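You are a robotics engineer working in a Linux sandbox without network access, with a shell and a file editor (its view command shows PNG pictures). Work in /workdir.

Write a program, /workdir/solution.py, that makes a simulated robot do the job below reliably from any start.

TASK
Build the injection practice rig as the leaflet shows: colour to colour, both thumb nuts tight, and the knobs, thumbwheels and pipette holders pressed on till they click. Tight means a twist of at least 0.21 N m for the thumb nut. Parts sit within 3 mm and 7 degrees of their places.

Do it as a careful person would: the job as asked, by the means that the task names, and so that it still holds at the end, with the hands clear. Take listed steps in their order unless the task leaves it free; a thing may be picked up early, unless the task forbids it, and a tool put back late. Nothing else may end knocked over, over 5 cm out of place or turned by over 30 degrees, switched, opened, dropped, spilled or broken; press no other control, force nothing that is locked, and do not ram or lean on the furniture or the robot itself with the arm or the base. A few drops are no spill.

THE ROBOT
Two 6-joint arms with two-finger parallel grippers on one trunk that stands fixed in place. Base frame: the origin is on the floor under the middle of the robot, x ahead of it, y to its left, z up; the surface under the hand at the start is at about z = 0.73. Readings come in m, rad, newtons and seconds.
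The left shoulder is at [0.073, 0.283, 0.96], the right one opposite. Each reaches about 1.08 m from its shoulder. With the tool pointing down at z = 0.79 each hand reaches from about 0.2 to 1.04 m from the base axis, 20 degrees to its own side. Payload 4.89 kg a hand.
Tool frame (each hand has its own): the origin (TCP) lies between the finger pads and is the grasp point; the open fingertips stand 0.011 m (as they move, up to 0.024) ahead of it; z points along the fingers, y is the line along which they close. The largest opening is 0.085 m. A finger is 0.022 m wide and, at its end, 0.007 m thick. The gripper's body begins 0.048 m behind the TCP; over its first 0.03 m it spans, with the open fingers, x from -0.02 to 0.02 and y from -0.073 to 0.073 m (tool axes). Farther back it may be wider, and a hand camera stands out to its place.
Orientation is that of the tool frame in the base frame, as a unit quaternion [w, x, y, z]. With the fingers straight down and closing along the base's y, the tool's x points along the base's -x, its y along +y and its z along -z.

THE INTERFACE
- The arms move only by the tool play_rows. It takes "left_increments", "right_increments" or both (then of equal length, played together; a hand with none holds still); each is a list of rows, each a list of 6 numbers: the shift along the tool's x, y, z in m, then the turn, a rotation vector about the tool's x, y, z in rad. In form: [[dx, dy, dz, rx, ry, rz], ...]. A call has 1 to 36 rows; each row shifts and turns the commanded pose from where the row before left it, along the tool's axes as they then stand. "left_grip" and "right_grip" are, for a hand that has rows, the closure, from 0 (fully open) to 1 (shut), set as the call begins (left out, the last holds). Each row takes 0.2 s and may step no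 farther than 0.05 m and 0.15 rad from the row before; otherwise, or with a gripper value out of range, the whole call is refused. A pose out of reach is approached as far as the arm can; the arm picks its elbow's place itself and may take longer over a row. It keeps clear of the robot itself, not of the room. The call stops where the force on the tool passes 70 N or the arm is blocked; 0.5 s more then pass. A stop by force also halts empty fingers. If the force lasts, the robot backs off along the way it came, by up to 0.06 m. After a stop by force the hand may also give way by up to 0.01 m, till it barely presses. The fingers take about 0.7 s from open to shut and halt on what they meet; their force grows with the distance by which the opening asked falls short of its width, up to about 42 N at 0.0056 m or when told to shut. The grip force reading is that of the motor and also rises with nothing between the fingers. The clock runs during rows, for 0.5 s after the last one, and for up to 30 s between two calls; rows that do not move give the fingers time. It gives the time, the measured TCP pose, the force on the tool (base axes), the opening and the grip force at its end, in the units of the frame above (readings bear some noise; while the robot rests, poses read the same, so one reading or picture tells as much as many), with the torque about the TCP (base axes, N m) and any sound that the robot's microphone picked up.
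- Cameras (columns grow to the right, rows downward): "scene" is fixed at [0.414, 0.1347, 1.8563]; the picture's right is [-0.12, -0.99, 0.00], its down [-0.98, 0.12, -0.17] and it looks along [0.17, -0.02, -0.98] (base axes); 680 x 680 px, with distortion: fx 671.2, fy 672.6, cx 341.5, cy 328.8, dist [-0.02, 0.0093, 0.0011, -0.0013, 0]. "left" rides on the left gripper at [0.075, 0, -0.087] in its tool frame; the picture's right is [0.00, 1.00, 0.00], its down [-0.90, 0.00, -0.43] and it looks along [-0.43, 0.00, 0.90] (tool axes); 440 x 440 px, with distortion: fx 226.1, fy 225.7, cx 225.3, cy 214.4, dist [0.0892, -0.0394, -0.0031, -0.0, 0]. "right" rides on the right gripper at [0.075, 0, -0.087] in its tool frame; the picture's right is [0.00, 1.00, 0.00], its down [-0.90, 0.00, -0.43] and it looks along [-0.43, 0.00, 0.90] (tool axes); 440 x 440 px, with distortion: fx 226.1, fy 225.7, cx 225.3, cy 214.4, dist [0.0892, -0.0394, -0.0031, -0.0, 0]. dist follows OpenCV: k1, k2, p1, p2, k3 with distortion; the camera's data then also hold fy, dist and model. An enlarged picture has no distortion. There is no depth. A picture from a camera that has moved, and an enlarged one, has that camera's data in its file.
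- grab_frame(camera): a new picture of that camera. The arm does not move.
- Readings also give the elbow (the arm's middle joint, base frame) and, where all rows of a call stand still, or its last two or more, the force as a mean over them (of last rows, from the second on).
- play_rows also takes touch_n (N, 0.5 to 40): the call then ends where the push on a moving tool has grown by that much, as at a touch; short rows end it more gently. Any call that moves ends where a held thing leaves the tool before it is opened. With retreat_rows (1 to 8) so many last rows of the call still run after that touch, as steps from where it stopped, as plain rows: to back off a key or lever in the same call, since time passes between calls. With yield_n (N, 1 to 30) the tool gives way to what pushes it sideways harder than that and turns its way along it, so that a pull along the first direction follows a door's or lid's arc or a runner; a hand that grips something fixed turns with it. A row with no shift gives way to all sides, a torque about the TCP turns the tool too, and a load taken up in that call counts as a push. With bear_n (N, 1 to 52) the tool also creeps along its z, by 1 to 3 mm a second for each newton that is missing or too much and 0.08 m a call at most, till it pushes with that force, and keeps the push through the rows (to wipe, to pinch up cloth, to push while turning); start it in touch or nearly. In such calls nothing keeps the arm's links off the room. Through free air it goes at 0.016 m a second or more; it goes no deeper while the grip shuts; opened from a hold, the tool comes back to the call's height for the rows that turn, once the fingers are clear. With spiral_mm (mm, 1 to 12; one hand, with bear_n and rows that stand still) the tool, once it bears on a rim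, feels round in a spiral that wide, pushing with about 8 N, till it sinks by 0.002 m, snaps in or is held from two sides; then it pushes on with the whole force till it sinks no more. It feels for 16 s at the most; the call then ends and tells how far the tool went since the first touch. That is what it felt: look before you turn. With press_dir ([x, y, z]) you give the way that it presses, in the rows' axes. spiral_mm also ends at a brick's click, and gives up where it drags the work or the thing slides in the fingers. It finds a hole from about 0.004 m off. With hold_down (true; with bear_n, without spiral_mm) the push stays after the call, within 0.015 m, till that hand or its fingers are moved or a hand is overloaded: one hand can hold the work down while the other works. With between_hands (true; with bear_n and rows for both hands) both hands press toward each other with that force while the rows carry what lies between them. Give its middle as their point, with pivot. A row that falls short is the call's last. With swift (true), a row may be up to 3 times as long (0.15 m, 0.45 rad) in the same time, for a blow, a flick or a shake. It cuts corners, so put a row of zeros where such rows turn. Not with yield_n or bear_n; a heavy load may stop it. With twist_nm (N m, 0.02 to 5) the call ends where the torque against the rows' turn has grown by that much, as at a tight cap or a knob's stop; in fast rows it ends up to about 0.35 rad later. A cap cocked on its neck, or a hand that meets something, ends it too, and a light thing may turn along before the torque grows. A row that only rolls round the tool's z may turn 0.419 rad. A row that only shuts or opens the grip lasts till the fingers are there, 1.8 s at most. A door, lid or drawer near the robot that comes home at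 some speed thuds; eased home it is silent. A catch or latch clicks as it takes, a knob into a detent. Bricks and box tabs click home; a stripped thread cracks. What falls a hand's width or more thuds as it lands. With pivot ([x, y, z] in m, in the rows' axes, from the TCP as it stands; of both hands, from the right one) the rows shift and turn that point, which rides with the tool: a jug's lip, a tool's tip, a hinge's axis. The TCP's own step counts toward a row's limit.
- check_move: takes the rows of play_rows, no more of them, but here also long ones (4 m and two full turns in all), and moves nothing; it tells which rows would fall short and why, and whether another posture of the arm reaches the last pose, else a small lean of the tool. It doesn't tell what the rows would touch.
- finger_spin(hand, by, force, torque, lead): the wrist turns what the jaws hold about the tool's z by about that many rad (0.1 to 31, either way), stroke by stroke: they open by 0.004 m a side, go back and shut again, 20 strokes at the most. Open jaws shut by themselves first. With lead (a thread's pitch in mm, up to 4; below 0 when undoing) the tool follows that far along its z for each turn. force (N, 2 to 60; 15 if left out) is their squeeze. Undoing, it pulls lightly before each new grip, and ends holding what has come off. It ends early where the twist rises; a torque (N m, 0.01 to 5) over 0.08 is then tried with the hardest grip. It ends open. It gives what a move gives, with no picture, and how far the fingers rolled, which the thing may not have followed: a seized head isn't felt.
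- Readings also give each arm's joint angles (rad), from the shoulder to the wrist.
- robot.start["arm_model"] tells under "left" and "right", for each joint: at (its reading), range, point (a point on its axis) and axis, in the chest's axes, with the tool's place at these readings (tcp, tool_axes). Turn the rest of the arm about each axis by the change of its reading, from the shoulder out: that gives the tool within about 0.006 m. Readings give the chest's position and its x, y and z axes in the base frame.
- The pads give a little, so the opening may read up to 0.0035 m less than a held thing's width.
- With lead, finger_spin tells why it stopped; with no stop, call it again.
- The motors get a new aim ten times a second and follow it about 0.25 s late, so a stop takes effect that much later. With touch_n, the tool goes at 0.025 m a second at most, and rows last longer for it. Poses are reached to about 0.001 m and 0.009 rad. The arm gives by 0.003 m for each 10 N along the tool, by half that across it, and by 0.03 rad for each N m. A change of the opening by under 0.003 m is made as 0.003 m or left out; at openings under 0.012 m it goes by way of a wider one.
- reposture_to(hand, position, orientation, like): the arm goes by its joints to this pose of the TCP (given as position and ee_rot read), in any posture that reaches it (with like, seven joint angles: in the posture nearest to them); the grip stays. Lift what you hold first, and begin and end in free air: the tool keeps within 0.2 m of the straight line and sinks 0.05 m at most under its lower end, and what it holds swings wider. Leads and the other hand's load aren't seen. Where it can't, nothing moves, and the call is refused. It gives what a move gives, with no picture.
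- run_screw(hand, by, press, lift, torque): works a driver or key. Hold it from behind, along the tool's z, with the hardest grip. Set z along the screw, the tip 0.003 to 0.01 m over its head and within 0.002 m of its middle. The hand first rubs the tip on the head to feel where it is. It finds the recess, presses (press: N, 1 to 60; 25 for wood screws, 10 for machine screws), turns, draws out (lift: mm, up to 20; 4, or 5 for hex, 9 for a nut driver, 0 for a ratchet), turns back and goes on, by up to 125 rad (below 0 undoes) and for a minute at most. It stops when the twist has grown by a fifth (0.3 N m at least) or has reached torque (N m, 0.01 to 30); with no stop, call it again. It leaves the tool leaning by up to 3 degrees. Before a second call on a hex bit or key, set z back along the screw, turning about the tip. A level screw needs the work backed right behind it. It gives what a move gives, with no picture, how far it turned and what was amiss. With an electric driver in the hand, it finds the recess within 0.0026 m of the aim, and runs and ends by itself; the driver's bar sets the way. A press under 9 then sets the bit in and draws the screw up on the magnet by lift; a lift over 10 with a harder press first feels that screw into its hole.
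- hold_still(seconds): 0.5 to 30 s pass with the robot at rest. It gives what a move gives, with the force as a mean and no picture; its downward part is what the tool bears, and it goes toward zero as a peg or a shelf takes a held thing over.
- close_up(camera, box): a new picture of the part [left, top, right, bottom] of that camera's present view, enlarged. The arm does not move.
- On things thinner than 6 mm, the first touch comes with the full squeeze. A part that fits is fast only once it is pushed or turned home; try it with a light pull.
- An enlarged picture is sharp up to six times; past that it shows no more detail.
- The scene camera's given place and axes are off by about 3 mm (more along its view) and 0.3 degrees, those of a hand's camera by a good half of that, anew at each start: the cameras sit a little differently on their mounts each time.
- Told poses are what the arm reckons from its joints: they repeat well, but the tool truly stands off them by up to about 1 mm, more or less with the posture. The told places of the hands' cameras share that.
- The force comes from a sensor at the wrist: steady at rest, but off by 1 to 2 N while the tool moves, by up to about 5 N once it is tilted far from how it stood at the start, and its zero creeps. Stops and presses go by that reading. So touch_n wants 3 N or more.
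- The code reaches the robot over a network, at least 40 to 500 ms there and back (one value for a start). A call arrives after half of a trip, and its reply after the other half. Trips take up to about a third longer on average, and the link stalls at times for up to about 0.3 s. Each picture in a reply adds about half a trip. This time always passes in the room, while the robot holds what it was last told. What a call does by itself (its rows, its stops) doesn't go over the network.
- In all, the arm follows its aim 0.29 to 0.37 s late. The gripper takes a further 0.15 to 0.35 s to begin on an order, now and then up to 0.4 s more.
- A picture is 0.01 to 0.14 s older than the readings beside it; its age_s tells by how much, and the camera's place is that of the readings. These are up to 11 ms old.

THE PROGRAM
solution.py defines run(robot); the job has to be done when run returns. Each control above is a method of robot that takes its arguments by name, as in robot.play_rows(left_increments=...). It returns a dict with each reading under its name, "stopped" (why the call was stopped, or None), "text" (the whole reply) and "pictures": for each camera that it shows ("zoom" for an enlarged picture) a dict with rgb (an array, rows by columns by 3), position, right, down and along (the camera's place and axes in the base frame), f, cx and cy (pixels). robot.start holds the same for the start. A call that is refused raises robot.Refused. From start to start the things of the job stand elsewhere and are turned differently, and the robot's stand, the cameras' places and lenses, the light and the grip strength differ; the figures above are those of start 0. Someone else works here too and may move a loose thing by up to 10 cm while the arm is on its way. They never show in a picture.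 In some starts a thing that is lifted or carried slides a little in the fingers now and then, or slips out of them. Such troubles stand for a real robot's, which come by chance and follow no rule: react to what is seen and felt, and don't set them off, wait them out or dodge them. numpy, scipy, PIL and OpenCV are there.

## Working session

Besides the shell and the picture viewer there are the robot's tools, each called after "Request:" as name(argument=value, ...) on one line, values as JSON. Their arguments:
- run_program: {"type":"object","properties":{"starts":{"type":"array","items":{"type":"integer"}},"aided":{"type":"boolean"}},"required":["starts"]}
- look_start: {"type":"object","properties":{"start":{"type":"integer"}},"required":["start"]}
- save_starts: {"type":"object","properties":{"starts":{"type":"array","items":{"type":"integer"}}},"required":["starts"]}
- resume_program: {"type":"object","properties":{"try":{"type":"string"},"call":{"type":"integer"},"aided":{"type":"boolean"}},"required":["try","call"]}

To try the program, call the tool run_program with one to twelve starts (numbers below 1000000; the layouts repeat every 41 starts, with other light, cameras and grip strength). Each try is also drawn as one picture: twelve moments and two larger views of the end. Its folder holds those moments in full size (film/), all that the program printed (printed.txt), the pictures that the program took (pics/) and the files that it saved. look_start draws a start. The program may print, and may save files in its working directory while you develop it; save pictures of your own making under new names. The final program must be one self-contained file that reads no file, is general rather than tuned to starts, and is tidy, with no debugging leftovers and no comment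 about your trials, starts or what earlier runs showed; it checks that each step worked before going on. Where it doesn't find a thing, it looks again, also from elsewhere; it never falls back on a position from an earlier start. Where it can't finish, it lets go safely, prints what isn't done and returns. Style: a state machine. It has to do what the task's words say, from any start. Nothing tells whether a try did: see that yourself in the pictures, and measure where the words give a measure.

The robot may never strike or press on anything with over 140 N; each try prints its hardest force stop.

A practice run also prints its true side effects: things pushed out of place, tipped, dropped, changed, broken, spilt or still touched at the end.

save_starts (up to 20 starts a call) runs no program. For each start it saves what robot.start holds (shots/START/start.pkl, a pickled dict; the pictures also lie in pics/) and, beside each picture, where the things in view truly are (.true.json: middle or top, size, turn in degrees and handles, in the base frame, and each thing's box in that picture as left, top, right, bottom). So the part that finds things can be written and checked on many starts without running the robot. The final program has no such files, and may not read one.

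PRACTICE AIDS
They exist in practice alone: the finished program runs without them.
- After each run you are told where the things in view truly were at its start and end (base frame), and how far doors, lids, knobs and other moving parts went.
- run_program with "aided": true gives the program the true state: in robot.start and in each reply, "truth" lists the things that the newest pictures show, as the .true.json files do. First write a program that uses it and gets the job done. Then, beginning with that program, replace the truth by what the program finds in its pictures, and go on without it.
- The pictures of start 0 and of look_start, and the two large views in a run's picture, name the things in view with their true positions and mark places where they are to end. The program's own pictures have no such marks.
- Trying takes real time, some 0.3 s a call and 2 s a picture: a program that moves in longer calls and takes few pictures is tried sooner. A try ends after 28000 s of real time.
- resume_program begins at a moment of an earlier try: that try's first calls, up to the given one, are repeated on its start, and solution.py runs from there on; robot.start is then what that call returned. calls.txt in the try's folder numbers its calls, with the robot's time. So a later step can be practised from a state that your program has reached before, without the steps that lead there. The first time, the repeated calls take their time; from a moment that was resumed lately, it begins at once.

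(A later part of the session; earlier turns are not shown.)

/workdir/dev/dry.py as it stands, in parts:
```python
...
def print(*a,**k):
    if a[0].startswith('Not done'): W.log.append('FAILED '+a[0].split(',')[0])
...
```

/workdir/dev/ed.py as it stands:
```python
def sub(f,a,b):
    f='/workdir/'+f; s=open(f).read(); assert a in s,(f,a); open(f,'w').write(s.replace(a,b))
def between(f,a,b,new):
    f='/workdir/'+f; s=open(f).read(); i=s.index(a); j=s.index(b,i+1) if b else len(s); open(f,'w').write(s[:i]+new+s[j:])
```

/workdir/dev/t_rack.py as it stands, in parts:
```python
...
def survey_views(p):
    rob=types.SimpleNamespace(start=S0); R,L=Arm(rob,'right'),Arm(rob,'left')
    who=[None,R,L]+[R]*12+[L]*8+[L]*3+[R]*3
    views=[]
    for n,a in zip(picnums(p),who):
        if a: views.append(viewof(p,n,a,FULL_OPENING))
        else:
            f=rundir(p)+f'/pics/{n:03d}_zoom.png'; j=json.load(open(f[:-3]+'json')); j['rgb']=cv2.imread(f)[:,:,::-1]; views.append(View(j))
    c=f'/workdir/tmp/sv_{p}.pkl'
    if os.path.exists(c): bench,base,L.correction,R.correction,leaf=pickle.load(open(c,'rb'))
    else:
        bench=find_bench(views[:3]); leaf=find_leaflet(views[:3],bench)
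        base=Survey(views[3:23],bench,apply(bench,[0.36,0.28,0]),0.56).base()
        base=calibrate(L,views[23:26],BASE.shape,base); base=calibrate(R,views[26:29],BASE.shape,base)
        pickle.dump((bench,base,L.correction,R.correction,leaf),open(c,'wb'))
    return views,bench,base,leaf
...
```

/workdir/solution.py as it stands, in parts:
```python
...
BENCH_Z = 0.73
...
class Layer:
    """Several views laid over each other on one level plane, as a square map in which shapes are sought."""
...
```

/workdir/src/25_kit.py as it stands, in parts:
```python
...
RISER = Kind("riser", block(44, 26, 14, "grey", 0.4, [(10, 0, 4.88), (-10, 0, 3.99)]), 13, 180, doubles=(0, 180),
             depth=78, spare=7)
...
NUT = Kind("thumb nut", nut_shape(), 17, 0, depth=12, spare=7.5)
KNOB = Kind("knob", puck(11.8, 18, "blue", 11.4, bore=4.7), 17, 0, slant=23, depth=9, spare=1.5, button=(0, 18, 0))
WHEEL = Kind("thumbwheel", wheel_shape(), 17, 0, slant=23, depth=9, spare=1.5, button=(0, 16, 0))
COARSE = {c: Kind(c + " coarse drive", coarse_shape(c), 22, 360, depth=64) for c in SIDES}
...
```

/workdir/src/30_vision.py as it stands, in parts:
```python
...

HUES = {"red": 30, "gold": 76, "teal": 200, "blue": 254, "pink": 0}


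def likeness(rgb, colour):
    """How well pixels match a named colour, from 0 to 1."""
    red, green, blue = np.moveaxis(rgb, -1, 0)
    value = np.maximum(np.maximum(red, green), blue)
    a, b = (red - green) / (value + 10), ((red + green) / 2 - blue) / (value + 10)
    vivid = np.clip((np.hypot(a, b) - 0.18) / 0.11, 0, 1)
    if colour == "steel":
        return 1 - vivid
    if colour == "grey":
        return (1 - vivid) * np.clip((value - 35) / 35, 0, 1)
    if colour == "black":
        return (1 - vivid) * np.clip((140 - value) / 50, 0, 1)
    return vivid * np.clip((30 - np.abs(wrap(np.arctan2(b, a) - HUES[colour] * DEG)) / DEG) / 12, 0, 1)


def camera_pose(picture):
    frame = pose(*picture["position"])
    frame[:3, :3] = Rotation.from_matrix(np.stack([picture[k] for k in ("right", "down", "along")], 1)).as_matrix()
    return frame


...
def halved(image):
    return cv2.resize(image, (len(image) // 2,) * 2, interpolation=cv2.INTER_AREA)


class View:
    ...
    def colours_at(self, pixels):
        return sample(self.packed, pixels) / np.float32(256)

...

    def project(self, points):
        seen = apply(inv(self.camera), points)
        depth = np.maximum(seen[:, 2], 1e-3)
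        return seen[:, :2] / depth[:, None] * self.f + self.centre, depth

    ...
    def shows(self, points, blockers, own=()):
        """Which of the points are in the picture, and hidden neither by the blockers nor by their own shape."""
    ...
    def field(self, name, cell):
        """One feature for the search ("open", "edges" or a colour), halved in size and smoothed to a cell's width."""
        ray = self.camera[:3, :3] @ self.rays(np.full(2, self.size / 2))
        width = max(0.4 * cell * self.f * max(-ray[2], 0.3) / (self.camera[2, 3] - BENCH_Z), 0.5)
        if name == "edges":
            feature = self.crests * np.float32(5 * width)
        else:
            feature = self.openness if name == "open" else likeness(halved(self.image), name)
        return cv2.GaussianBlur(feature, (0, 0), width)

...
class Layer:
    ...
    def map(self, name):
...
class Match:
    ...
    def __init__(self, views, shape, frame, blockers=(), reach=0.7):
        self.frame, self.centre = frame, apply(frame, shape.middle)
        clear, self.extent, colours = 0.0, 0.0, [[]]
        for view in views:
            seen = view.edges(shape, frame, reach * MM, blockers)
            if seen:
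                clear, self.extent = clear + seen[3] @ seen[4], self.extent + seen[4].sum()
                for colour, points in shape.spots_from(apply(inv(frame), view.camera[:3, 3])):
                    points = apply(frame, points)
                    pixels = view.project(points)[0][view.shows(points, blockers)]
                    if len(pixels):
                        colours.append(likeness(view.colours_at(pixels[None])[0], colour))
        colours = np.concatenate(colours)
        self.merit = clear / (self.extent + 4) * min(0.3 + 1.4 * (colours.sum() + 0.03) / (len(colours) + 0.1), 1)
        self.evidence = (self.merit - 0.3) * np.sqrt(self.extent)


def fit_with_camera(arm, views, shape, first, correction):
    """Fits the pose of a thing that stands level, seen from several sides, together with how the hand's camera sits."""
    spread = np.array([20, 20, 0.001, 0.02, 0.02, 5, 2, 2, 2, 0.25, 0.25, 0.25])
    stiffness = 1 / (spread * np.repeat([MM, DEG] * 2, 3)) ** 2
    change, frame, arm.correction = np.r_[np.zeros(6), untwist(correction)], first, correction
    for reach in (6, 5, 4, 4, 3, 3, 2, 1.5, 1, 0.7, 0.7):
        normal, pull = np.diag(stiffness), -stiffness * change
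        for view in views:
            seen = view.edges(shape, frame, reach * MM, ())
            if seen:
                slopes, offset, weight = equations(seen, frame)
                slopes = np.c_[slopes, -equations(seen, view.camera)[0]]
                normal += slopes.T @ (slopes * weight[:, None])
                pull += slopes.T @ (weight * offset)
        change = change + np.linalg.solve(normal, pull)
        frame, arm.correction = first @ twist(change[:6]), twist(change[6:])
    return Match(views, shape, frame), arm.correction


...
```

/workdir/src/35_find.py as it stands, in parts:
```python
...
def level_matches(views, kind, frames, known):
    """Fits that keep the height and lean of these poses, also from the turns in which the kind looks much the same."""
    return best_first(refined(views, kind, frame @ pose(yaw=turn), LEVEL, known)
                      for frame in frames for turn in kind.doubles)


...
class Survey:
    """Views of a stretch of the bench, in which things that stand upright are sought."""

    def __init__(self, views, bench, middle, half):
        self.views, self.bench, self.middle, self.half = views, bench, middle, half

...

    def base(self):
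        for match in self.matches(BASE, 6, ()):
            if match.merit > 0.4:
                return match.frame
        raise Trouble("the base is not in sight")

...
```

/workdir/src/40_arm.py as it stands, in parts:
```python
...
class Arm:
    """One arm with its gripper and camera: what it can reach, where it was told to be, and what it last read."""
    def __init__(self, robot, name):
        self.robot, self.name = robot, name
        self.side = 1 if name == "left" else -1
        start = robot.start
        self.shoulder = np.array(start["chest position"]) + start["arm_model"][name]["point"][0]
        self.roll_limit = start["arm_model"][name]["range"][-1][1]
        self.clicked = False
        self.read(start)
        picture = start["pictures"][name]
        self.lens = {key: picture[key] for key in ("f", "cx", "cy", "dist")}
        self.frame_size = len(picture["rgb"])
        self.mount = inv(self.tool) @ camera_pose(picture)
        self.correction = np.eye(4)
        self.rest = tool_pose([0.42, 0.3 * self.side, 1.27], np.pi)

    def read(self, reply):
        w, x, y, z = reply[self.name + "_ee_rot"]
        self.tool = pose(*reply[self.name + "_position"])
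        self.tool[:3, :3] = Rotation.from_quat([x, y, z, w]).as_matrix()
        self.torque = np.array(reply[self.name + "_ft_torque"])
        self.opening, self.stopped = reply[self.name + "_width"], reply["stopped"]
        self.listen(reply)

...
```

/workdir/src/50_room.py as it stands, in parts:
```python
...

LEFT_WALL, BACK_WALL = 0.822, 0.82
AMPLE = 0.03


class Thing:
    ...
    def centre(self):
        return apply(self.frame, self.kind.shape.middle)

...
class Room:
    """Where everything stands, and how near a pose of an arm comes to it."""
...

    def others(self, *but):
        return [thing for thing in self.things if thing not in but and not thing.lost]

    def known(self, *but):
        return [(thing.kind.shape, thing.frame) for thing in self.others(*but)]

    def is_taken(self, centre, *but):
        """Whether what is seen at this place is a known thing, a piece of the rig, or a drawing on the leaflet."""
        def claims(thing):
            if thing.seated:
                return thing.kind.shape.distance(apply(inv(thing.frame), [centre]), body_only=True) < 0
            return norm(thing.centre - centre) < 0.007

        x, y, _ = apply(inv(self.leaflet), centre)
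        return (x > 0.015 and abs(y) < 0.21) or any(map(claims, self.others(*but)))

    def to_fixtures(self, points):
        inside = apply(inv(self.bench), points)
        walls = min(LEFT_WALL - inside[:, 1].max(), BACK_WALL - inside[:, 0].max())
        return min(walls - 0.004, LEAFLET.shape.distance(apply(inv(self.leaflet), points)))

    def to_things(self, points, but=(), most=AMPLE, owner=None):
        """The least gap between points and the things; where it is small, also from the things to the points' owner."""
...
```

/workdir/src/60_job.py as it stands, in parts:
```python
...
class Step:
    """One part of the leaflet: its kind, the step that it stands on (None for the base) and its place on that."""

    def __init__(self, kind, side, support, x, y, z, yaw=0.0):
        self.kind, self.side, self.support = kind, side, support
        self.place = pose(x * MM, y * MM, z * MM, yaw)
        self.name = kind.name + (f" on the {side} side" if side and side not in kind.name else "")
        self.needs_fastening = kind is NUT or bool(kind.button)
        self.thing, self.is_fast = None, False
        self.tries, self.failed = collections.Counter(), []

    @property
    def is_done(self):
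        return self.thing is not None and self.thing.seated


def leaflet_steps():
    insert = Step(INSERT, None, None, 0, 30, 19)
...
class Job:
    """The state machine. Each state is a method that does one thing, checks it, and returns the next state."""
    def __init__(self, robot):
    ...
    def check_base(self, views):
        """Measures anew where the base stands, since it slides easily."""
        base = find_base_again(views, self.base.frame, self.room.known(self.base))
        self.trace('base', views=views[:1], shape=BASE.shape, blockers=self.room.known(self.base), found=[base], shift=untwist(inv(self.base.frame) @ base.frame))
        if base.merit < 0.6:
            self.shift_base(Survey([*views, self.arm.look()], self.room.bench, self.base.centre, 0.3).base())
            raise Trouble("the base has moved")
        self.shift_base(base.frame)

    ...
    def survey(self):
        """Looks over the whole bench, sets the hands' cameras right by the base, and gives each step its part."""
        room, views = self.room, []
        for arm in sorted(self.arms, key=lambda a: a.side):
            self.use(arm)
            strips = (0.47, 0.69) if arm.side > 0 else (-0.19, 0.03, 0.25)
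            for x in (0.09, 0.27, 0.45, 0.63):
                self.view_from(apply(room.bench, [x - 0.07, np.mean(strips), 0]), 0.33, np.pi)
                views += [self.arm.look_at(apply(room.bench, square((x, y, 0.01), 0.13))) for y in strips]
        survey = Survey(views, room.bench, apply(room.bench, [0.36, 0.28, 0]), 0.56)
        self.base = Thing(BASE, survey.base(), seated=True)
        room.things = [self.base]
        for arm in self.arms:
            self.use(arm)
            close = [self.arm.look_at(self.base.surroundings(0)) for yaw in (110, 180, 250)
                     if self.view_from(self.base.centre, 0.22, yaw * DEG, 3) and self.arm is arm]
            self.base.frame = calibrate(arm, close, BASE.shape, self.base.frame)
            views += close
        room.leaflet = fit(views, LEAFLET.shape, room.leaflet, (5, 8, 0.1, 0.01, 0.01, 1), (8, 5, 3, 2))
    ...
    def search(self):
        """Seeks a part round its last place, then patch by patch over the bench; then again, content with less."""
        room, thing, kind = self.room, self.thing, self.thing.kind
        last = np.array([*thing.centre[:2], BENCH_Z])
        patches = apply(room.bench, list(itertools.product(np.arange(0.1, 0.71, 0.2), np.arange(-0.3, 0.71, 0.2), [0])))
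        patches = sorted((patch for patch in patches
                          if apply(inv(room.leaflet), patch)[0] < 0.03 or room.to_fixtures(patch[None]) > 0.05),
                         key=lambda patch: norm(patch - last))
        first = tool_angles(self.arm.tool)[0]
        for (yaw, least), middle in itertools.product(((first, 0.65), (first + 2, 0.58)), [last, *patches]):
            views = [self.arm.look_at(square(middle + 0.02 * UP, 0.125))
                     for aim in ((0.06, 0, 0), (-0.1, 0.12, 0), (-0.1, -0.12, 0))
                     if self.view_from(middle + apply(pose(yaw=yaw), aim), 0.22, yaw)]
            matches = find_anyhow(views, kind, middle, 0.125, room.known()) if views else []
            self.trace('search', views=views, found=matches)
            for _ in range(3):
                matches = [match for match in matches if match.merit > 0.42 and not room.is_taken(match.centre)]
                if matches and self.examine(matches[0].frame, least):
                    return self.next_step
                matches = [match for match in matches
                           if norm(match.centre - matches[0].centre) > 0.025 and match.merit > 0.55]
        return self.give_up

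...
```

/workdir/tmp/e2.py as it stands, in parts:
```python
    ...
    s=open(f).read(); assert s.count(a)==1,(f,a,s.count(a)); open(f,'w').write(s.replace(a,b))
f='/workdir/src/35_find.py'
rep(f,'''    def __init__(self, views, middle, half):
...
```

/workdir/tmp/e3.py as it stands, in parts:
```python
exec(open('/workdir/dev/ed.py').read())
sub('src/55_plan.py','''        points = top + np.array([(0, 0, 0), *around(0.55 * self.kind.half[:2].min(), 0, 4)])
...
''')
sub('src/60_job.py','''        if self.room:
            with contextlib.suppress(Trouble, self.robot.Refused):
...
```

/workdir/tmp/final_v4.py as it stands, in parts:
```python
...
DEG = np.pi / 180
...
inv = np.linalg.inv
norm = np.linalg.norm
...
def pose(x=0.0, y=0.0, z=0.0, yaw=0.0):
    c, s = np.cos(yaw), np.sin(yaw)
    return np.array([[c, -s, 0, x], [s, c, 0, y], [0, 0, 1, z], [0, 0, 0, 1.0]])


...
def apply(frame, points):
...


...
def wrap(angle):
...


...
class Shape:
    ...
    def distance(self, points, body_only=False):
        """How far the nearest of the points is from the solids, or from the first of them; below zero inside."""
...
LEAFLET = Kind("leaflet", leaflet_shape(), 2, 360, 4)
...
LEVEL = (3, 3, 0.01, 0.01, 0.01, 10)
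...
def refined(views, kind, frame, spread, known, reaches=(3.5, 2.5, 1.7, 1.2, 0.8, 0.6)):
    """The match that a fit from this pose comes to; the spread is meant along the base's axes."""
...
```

View /workdir/tmp/a.png

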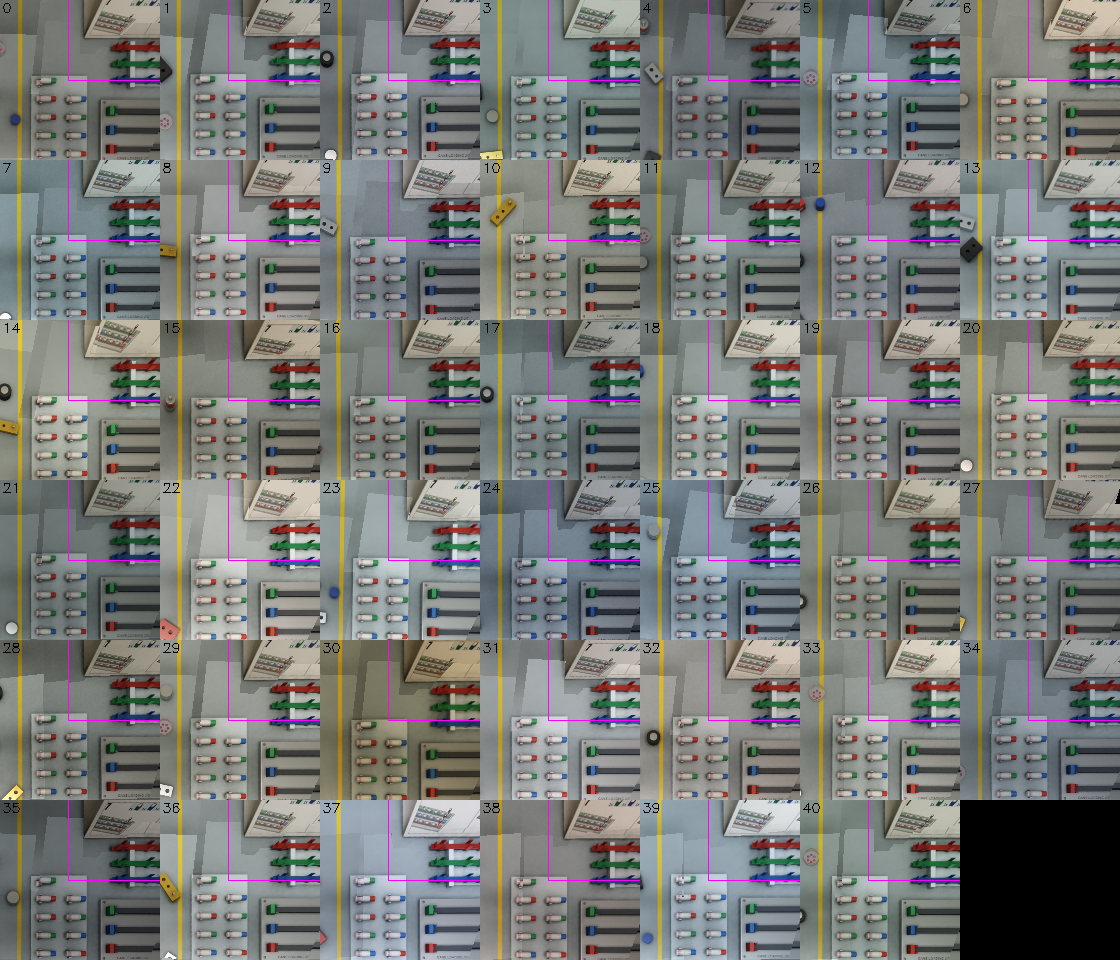

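```bash
cd /workdir && cat > tmp/e4.py <<'EOF'
exec(open('/workdir/dev/ed.py').read())
between('src/30_vision.py','def likeness','def camera_pose','''def likeness(rgb, colour):
    """How well pixels match a named colour, from 0 to 1. Plain metal may mirror a wall, and so may be a bit tinted."""
    red, green, blue = np.moveaxis(rgb, -1, 0)
    value = np.maximum(np.maximum(red, green), blue)
    a, b = (red - green) / (value + 10), ((red + green) / 2 - blue) / (value + 10)
    if colour in HUES:
        vivid = np.clip((np.hypot(a, b) - 0.18) / 0.11, 0, 1)
        return vivid * np.clip((30 - np.abs(wrap(np.arctan2(b, a) - HUES[colour] * DEG)) / DEG) / 12, 0, 1)
    plain = np.clip(((0.32 if colour == "black" else 0.48) - np.hypot(a, b)) / 0.12, 0, 1)
    if colour == "grey":
        return plain * np.clip((value - 35) / 35, 0, 1)
    return plain * np.clip((140 - value) / 50, 0, 1) if colour == "black" else plain


''')
sub('src/30_vision.py','''    def project(self, points):
        seen = apply(inv(self.camera)''','''    @property
    def balance(self):
        return self.arm.balance if self.arm else 1

    def project(self, points):
        seen = apply(inv(self.camera)''')
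sub('src/30_vision.py','likeness(halved(self.image), name)','likeness(halved(self.image) * self.balance, name)')
sub('src/30_vision.py','likeness(view.colours_at(pixels[None])[0], colour)','likeness(view.colours_at(pixels[None])[0] * view.balance, colour)')
sub('src/30_vision.py','''def fit_with_camera(''','''def white_balance(views, bench):
    """The gains for red, green and blue with which the bench has its own bluish grey in these views."""
    grid = apply(bench, list(itertools.product(np.arange(0.03, 0.5, 0.02), np.arange(0.03, 0.75, 0.02), [0])))
    colours = [view.colours_at(view.project(grid)[0][None])[0][view.shows(grid, ())] for view in views]
    seen = np.median(np.vstack([BENCH_GREY, *colours]), 0)
    return np.float32(BENCH_GREY * seen[1] / seen)


def fit_with_camera(''')
sub('src/30_vision.py','''"pink": 0}
''','''"pink": 0}
BENCH_GREY = np.array([0.95, 1.0, 0.99])
''')
sub('src/40_arm.py','self.correction = np.eye(4)','self.correction, self.balance = np.eye(4), 1')
sub('src/60_job.py','''for y in strips]
''','''for y in strips]
            arm.balance = white_balance([view for view in views if view.arm is arm], room.bench)
''')
sub('src/50_room.py','''LEFT_WALL, BACK_WALL = 0.822, 0.82
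''','''LEFT_WALL, BACK_WALL = 0.822, 0.82
NEIGHBOURS_LEAFLET = pose(0.595, -0.36)
''')
sub('src/50_room.py','''    def others(self, *but):''','''    @property
    def leaflets(self):
        return self.leaflet, self.bench @ NEIGHBOURS_LEAFLET

    def others(self, *but):''')
sub('src/50_room.py','''        x, y, _ = apply(inv(self.leaflet), centre)
        return (x > 0.015 and abs(y) < 0.21) or any(map(claims, self.others(*but)))''','''        places = [apply(inv(leaflet), centre) for leaflet in self.leaflets]
        return any(x > 0.015 and abs(y) < 0.21 for x, y, _ in places) or any(map(claims, self.others(*but)))''')
sub('src/50_room.py','a drawing on the leaflet.','a drawing on a leaflet.')
sub('src/50_room.py','''        return min(walls - 0.004, LEAFLET.shape.distance(apply(inv(self.leaflet), points)))''','''        return min(walls - 0.004, *(LEAFLET.shape.distance(apply(inv(leaflet), points)) for leaflet in self.leaflets))''')
sub('src/60_job.py','room.to_fixtures(patch[None]) > 0.05','room.to_fixtures(patch[None]) > 0.03')
EOF
python tmp/e4.py; cat > dev/t_surv2.py <<'EOF'
"""t_surv2.py RUN...: the whole survey state on recorded pictures"""
__name__='x'
exec(open('/workdir/dev/t_rack.py').read())
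_ns={'__name__':'old'}; exec(open('/workdir/tmp/final_v4.py').read(),_ns); NEW=likeness
for p in sys.argv[1:]:
    likeness=NEW
    t=time.time(); views,bench,base,leaf=survey_views(p)
    R,L=views[1].arm,views[2].arm; R.correction=np.eye(4); L.correction=np.eye(4)
    job=Job.__new__(Job); job.arms=[R,L]; job.arm=R; job.steps=leaflet_steps(); room=job.room=Room(bench,leaf); job.held=None
    rest=iter(views[3:]); Arm.look_at=lambda s,pts: next(rest)
    Job.view_from=lambda *a,**k: True; Job.travel=lambda *a,**k: None
    got={}; Job.trace=lambda s,*a,**k: got.update(k)
    job.survey(); th=room.things
    taken=[(m.merit,k.name.split()[-1]) for m,k in got['found'] if any(m.frame is x.frame for x in th)]
    def apart_(m,k):
        skin=apply(m.frame,k.shape.skin); return min(room.to_things(0.7*skin+0.3*m.centre),room.to_fixtures(skin))>0
    false=[(m.merit,k.name.split()[-1]) for m,k in got['found'] if apart_(m,k)]
    own={id(m.frame):m.merit for m,k in got['found']}
    mix=[(m.merit-own[id(x.frame)],k.name.split()[-1]+'@'+x.kind.name.split()[-1]) for m,k in got['found'] for x in th[4:] if not x.lost and k is not x.kind and norm(m.centre[:2]-x.centre[:2])<0.015]
    likeness=_ns['likeness']; R.balance=L.balance=1
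    old=[(refined(views[3:],x.kind,x.frame,LEVEL,room.known(*th[4:]),(0.6,)).merit,x.kind.name.split()[-1]) for x in th[4:]]
    f=lambda q:f'{q[0]:.2f} {q[1]}'
    print(p[9:],'min',f(min(taken)),'old',f(min(old)),'false',f(max(false)),'mix',f(max(mix)),*got['missing'],flush=True)
EOF
(python dev/t_surv2.py $(cd runs; ls -d 041* 034* 035*) > tmp/ra.txt 2>&1 &  python dev/t_surv2.py $(cd runs; ls -dr 043* 036* 038*) > tmp/rb.txt 2>&1; wait); echo done
```

```text
Still running in the background as job /tmp/bash_jobs.1000/103bc6c6fd8e (pid 2746).
```

```bash
cd /workdir && for i in $(seq 55); do [ -f /tmp/bash_jobs.1000/103bc6c6fd8e/rc ] && break; sleep 10; done; cat tmp/ra.txt tmp/rb.txt | sed 's/thumbwheel/wheel/g; s/ min / /; s/ false / F/; s/ mix / /'
```

```text
11 0.65 nut old 0.66 nut F0.53 riser -0.24 wheel@nut
18 0.66 barrel old 0.66 barrel F0.53 knob -0.26 nut@barrel
22 0.74 nut old 0.74 nut F0.54 knob -0.31 nut@insert
23 0.72 nut old 0.72 nut F0.62 nut -0.27 nut@insert
24 0.76 nut old 0.76 nut F0.55 knob -0.14 nut@insert
5 0.68 insert old 0.68 insert F0.62 nut -0.21 nut@insert
7 0.78 nut old 0.78 nut F0.59 riser -0.16 nut@dish
9 0.78 drive old 0.78 drive F0.71 riser -0.27 nut@wheel
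41 0.74 nut old 0.74 nut F0.59 riser -0.21 wheel@nut
42 0.77 riser old 0.77 riser F0.57 knob -0.26 nut@insert
43 0.79 barrel old 0.79 barrel F0.56 knob -0.21 nut@dish
44 0.77 nut old 0.77 nut F0.64 riser -0.26 nut@barrel
45 0.71 nut old 0.71 nut F0.54 knob -0.20 nut@dish
47 0.63 nut old 0.63 nut F0.79 riser -0.19 nut@barrel
49 0.73 nut old 0.72 nut F0.56 knob -0.25 nut@insert
51 0.64 nut old 0.64 nut F0.56 knob -0.11 wheel@nut
53 0.72 nut old 0.72 nut F0.57 nut -0.21 nut@insert
1042 0.67 nut old 0.67 nut F0.61 riser -0.26 nut@wheel
111 0.71 nut old 0.71 nut F0.62 riser -0.30 nut@insert
131 0.61 drive old 0.61 drive F0.53 riser -0.23 nut@insert
2071 0.78 nut old 0.78 nut F0.62 riser -0.25 nut@insert
215 0.65 nut old 0.65 nut F0.58 riser -0.28 nut@insert
340 0.68 nut old 0.69 nut F0.63 nut -0.25 nut@insert
39 0.64 nut old 0.64 nut F0.58 knob -0.29 nut@riser
40 0.72 barrel old 0.72 barrel F0.54 knob -0.29 nut@barrel
5005 0.76 nut old 0.76 nut F0.60 riser -0.24 nut@dish
509 0.79 nut old 0.79 nut F0.64 riser -0.23 nut@knob
77 0.72 nut old 0.72 nut F0.56 riser -0.19 nut@dish
78 0.69 nut old 0.69 nut F0.51 knob -0.31 nut@dish
711 0.73 nut old 0.26 nut F0.56 knob -0.32 drive@riser
710 0.70 nut old 0.71 nut F0.61 riser -0.21 nut@insert
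709 0.72 nut old 0.72 nut F0.54 knob -0.22 nut@insert
708 0.70 nut old 0.69 nut F0.52 knob -0.25 wheel@nut
707 0.69 nut old 0.69 nut F0.58 riser -0.28 nut@insert
706 0.66 nut old 0.67 nut F0.62 riser -0.25 wheel@nut
705 0.75 nut old 0.75 nut F0.51 knob -0.25 nut@insert
704 0.59 riser old 0.59 riser F0.56 knob -0.19 nut@insert
703 0.71 nut old 0.71 nut F0.59 knob -0.21 nut@insert
702 0.72 insert old 0.72 insert F0.59 nut -0.25 riser@arm
701 0.63 barrel old 0.63 barrel F0.57 knob -0.09 nut@barrel
700 0.68 nut old 0.68 nut F0.60 riser -0.22 nut@barrel
38 0.69 nut old 0.69 nut F0.63 riser -0.31 nut@dish
37 0.69 nut old 0.68 nut F0.60 riser -0.27 nut@insert
36 0.76 nut old 0.76 nut F0.59 riser -0.23 nut@insert
35 0.70 nut old 0.70 nut F0.60 riser -0.18 nut@barrel
34 0.72 nut old 0.72 nut F0.57 knob -0.26 nut@insert
33 0.74 nut old 0.74 nut F0.57 knob -0.31 nut@dish
32 0.72 nut old 0.73 nut F0.52 knob -0.24 nut@dish
31 0.73 barrel old 0.73 barrel F0.56 knob -0.27 nut@insert
30 0.75 barrel old 0.75 barrel F0.53 riser -0.21 nut@barrel
28 0.65 nut old 0.66 nut F0.60 riser -0.21 wheel@nut
27 0.73 riser old 0.73 riser F0.73 riser -0.22 nut@dish
26 0.71 barrel old 0.71 barrel F0.54 riser -0.19 nut@barrel
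66 0.76 nut old 0.76 nut F0.77 riser -0.22 nut@insert
62 0.70 nut old 0.70 nut F0.60 riser -0.18 wheel@nut
61 0.67 barrel old 0.68 barrel F0.56 riser -0.30 nut@riser
60 0.72 nut old 0.72 nut F0.56 knob -0.29 wheel@nut
58 0.67 nut old 0.67 nut F0.56 knob -0.26 nut@wheel
57 0.75 nut old 0.75 nut F0.63 riser -0.25 nut@dish
56 0.69 nut old 0.69 nut F0.53 knob -0.19 nut@barrel
55 0.70 nut old 0.70 nut F0.54 knob -0.27 nut@dish
54 0.75 barrel old 0.75 barrel F0.69 riser -0.24 nut@insert
```

```bash
cd /workdir && cat >> dev/t_surv2.py <<'EOF'
    if os.environ.get('V'):
        g=lambda m,k:f'{k.name.split()[-1]} {m.merit:.2f}/{m.extent:.0f} {apply(inv(bench),m.centre)[:2]}'
        print('   F',' | '.join(g(*c) for c in sorted([c for c in got['found'] if apart_(*c)],key=lambda c:-c[0].merit)[:4]))
        print('   T',' | '.join(g(m,k) for m,k in got['found'] if k in (RISER,NUT) and any(m.frame is x.frame for x in th)))
EOF
export V=1; (python dev/t_surv2.py 035_start47 036_start66 038_start27 034_start9 > tmp/ra.txt 2>&1 &  python dev/t_surv2.py 036_start54 041_start340 034_start5 043_start704 > tmp/rb.txt 2>&1; wait); cat tmp/ra.txt tmp/rb.txt | grep -v min
```

```text
   F riser 0.79/128 [ 0.77 -0.3 ] | riser 0.76/128 [ 0.77 -0.3 ] | knob 0.57/112 [ 0.37 -0.21] | riser 0.57/275 [ 0.3  -0.26]
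   T riser 0.85/1051 [0.44 0.56] | riser 0.94/127 [0.1  0.04] | nut 0.70/112 [0.45 0.05] | nut 0.63/95 [0.62 0.68]
   F riser 0.77/92 [ 0.77 -0.31] | riser 0.76/89 [ 0.77 -0.31] | knob 0.56/58 [0.04 0.42] | knob 0.56/89 [ 0.37 -0.23]
   T riser 0.86/770 [0.29 0.14] | riser 0.85/244 [0.42 0.64] | nut 0.77/142 [0.36 0.76] | nut 0.76/139 [0.57 0.02]
   F riser 0.73/138 [ 0.77 -0.26] | riser 0.71/138 [ 0.77 -0.26] | riser 0.68/116 [ 0.79 -0.27] | riser 0.68/126 [ 0.79 -0.29]
   T riser 0.85/999 [0.22 0.15] | riser 0.73/442 [0.49 0.54] | nut 0.74/186 [0.24 0.02] | nut 0.77/141 [0.53 0.73]
   F riser 0.71/293 [0.75 0.21] | riser 0.70/289 [0.75 0.21] | knob 0.56/127 [ 0.37 -0.21] | knob 0.56/128 [ 0.37 -0.22]
   T riser 0.86/392 [0.56 0.64] | riser 0.89/277 [0.53 0.03] | nut 0.84/106 [0.22 0.77] | nut 0.80/118 [0.24 0.01]
   F riser 0.69/268 [0.72 0.15] | riser 0.68/270 [0.72 0.15] | knob 0.54/58 [0.04 0.44] | knob 0.54/127 [ 0.37 -0.22]
   T riser 0.89/310 [0.54 0.04] | riser 0.79/150 [0.46 0.72] | nut 0.79/232 [0.17 0.22] | nut 0.78/123 [0.31 0.66]
   F nut 0.63/71 [0.77 0.32] | knob 0.55/67 [0.04 0.44] | riser 0.50/160 [ 0.43 -0.14] | riser 0.49/160 [ 0.43 -0.14]
   T riser 0.82/517 [0.48 0.62] | riser 0.82/452 [0.18 0.21] | nut 0.68/293 [0.29 0.13] | nut 0.76/191 [0.22 0.63]
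   F nut 0.62/72 [0.75 0.46] | riser 0.57/160 [0.76 0.45] | riser 0.56/160 [0.76 0.45] | knob 0.56/56 [0.05 0.44]
   T riser 0.91/726 [0.34 0.12] | riser 0.88/532 [0.18 0.59] | nut 0.77/191 [0.43 0.09] | nut 0.75/119 [0.49 0.67]
   F knob 0.56/58 [0.03 0.44] | knob 0.55/127 [ 0.38 -0.23] | knob 0.54/127 [ 0.37 -0.22] | knob 0.51/128 [ 0.5  -0.24]
   T riser 0.70/474 [0.16 0.53] | riser 0.59/684 [0.15 0.33] | nut 0.72/89 [0.3  0.04] | nut 0.67/85 [0.45 0.69]
```

```bash
cd /workdir && cat > tmp/e5.py <<'EOF'
exec(open('/workdir/dev/ed.py').read())
between('src/35_find.py','    def __init__(self, views, bench, middle, half):','    def base(self):','''    def __init__(self, views, room, middle, half):
        self.views, self.room, self.middle, self.half = views, room, middle, half

    def matches(self, kind, count, known):
        layer = Layer(self.views, (*self.middle[:2], BENCH_Z + kind.face), self.half, kind.cell)
        frames = [frame for frame in layer.search(kind, 400) if self.room.is_work_area(frame[:3, 3])]
        blockers = [*known, *((LEAFLET.shape, leaflet) for leaflet in self.room.leaflets)]
        return level_matches(self.views, kind, frames[:count], blockers)

''')
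between('src/50_room.py','    def is_taken(self','    def to_fixtures','''    def is_work_area(self, point):
        """Whether a point is over the bench and not behind a leaflet, whose drawings look like the parts."""
        back, left, _ = apply(inv(self.bench), point)
        places = [apply(inv(leaflet), point) for leaflet in self.leaflets]
        return 0 < back < BACK_WALL and left < LEFT_WALL and not any(x > 0.015 and abs(y) < 0.21 for x, y, _ in places)

    def is_taken(self, centre, *but):
        """Whether what is seen at this place is a known thing, a piece of the rig, or outside the work area."""
        def claims(thing):
            if thing.seated:
                return thing.kind.shape.distance(apply(inv(thing.frame), [centre]), body_only=True) < 0
            return norm(thing.centre - centre) < 0.007

        return not self.is_work_area(centre) or any(map(claims, self.others(*but)))

''')
sub('src/60_job.py','self.room.bench, self.base.centre, 0.3)','self.room, self.base.centre, 0.3)')
sub('src/60_job.py','Survey(views, room.bench, ','Survey(views, room, ')
sub('dev/t_rack.py','Survey(views[3:23],bench,','Survey(views[3:23],Room(bench,leaf),')
EOF
python tmp/e5.py; (python dev/t_surv2.py 035_start47 036_start66 038_start27 034_start9 043_start711 038_start36 035_start44 > tmp/ra.txt 2>&1 &  python dev/t_surv2.py 036_start54 041_start340 034_start5 043_start704 043_start710 043_start700 041_start131 > tmp/rb.txt 2>&1; wait); cat tmp/ra.txt tmp/rb.txt; dev/dry2.sh 0.04 10 17 | cut -c1-120;  ./final.sh; awk 'length>120' solution.py | wc -l; cp solution.py tmp/final_v5.py
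```

```text
47 min 0.63 nut old 0.63 nut false 0.57 knob mix -0.19 nut@barrel
66 min 0.76 nut old 0.76 nut false 0.56 knob mix -0.22 nut@insert
27 min 0.73 riser old 0.73 riser false 0.57 knob mix -0.22 nut@dish
9 min 0.78 drive old 0.78 drive false 0.56 knob mix -0.27 nut@thumbwheel
711 min 0.73 nut old 0.26 nut false 0.56 knob mix -0.32 drive@riser
36 min 0.76 nut old 0.76 nut false 0.52 knob mix -0.23 nut@insert
44 min 0.77 nut old 0.77 nut false 0.56 knob mix -0.26 nut@barrel
54 min 0.75 barrel old 0.75 barrel false 0.54 knob mix -0.24 nut@insert
340 min 0.68 nut old 0.69 nut false 0.55 knob mix -0.25 nut@insert
5 min 0.68 insert old 0.68 insert false 0.56 knob mix -0.21 nut@insert
704 min 0.59 riser old 0.59 riser false 0.56 knob mix -0.13 nut@dish
710 min 0.70 nut old 0.71 nut false 0.53 knob mix -0.21 nut@insert
700 min 0.68 nut old 0.68 nut false 0.55 knob mix -0.22 nut@barrel
131 min 0.61 drive old 0.61 drive false 0.53 riser mix -0.23 nut@insert
10 17s rows 1864 high 107/140 set 
11 21s rows 2214 high 113/320 set x3 drop:holder1
12 20s rows 2352 high 91/167 drag set x2 drop:nut0 set x2
13 15s rows 2210 high 103/173 set x2 drop:drive1 set 
14 19s rows 2458 high 95/175 drop:riser0 set x6
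15 24s rows 2213 high 110/193 drop:riser0 set x3
16 21s rows 2079 high 108/166 set  drop:nut1 set 
17 35s rows 2830 high 102/193 set x2 drop:arm1 set x2 drop:holder0 set x2 drop:barrel1
0
```

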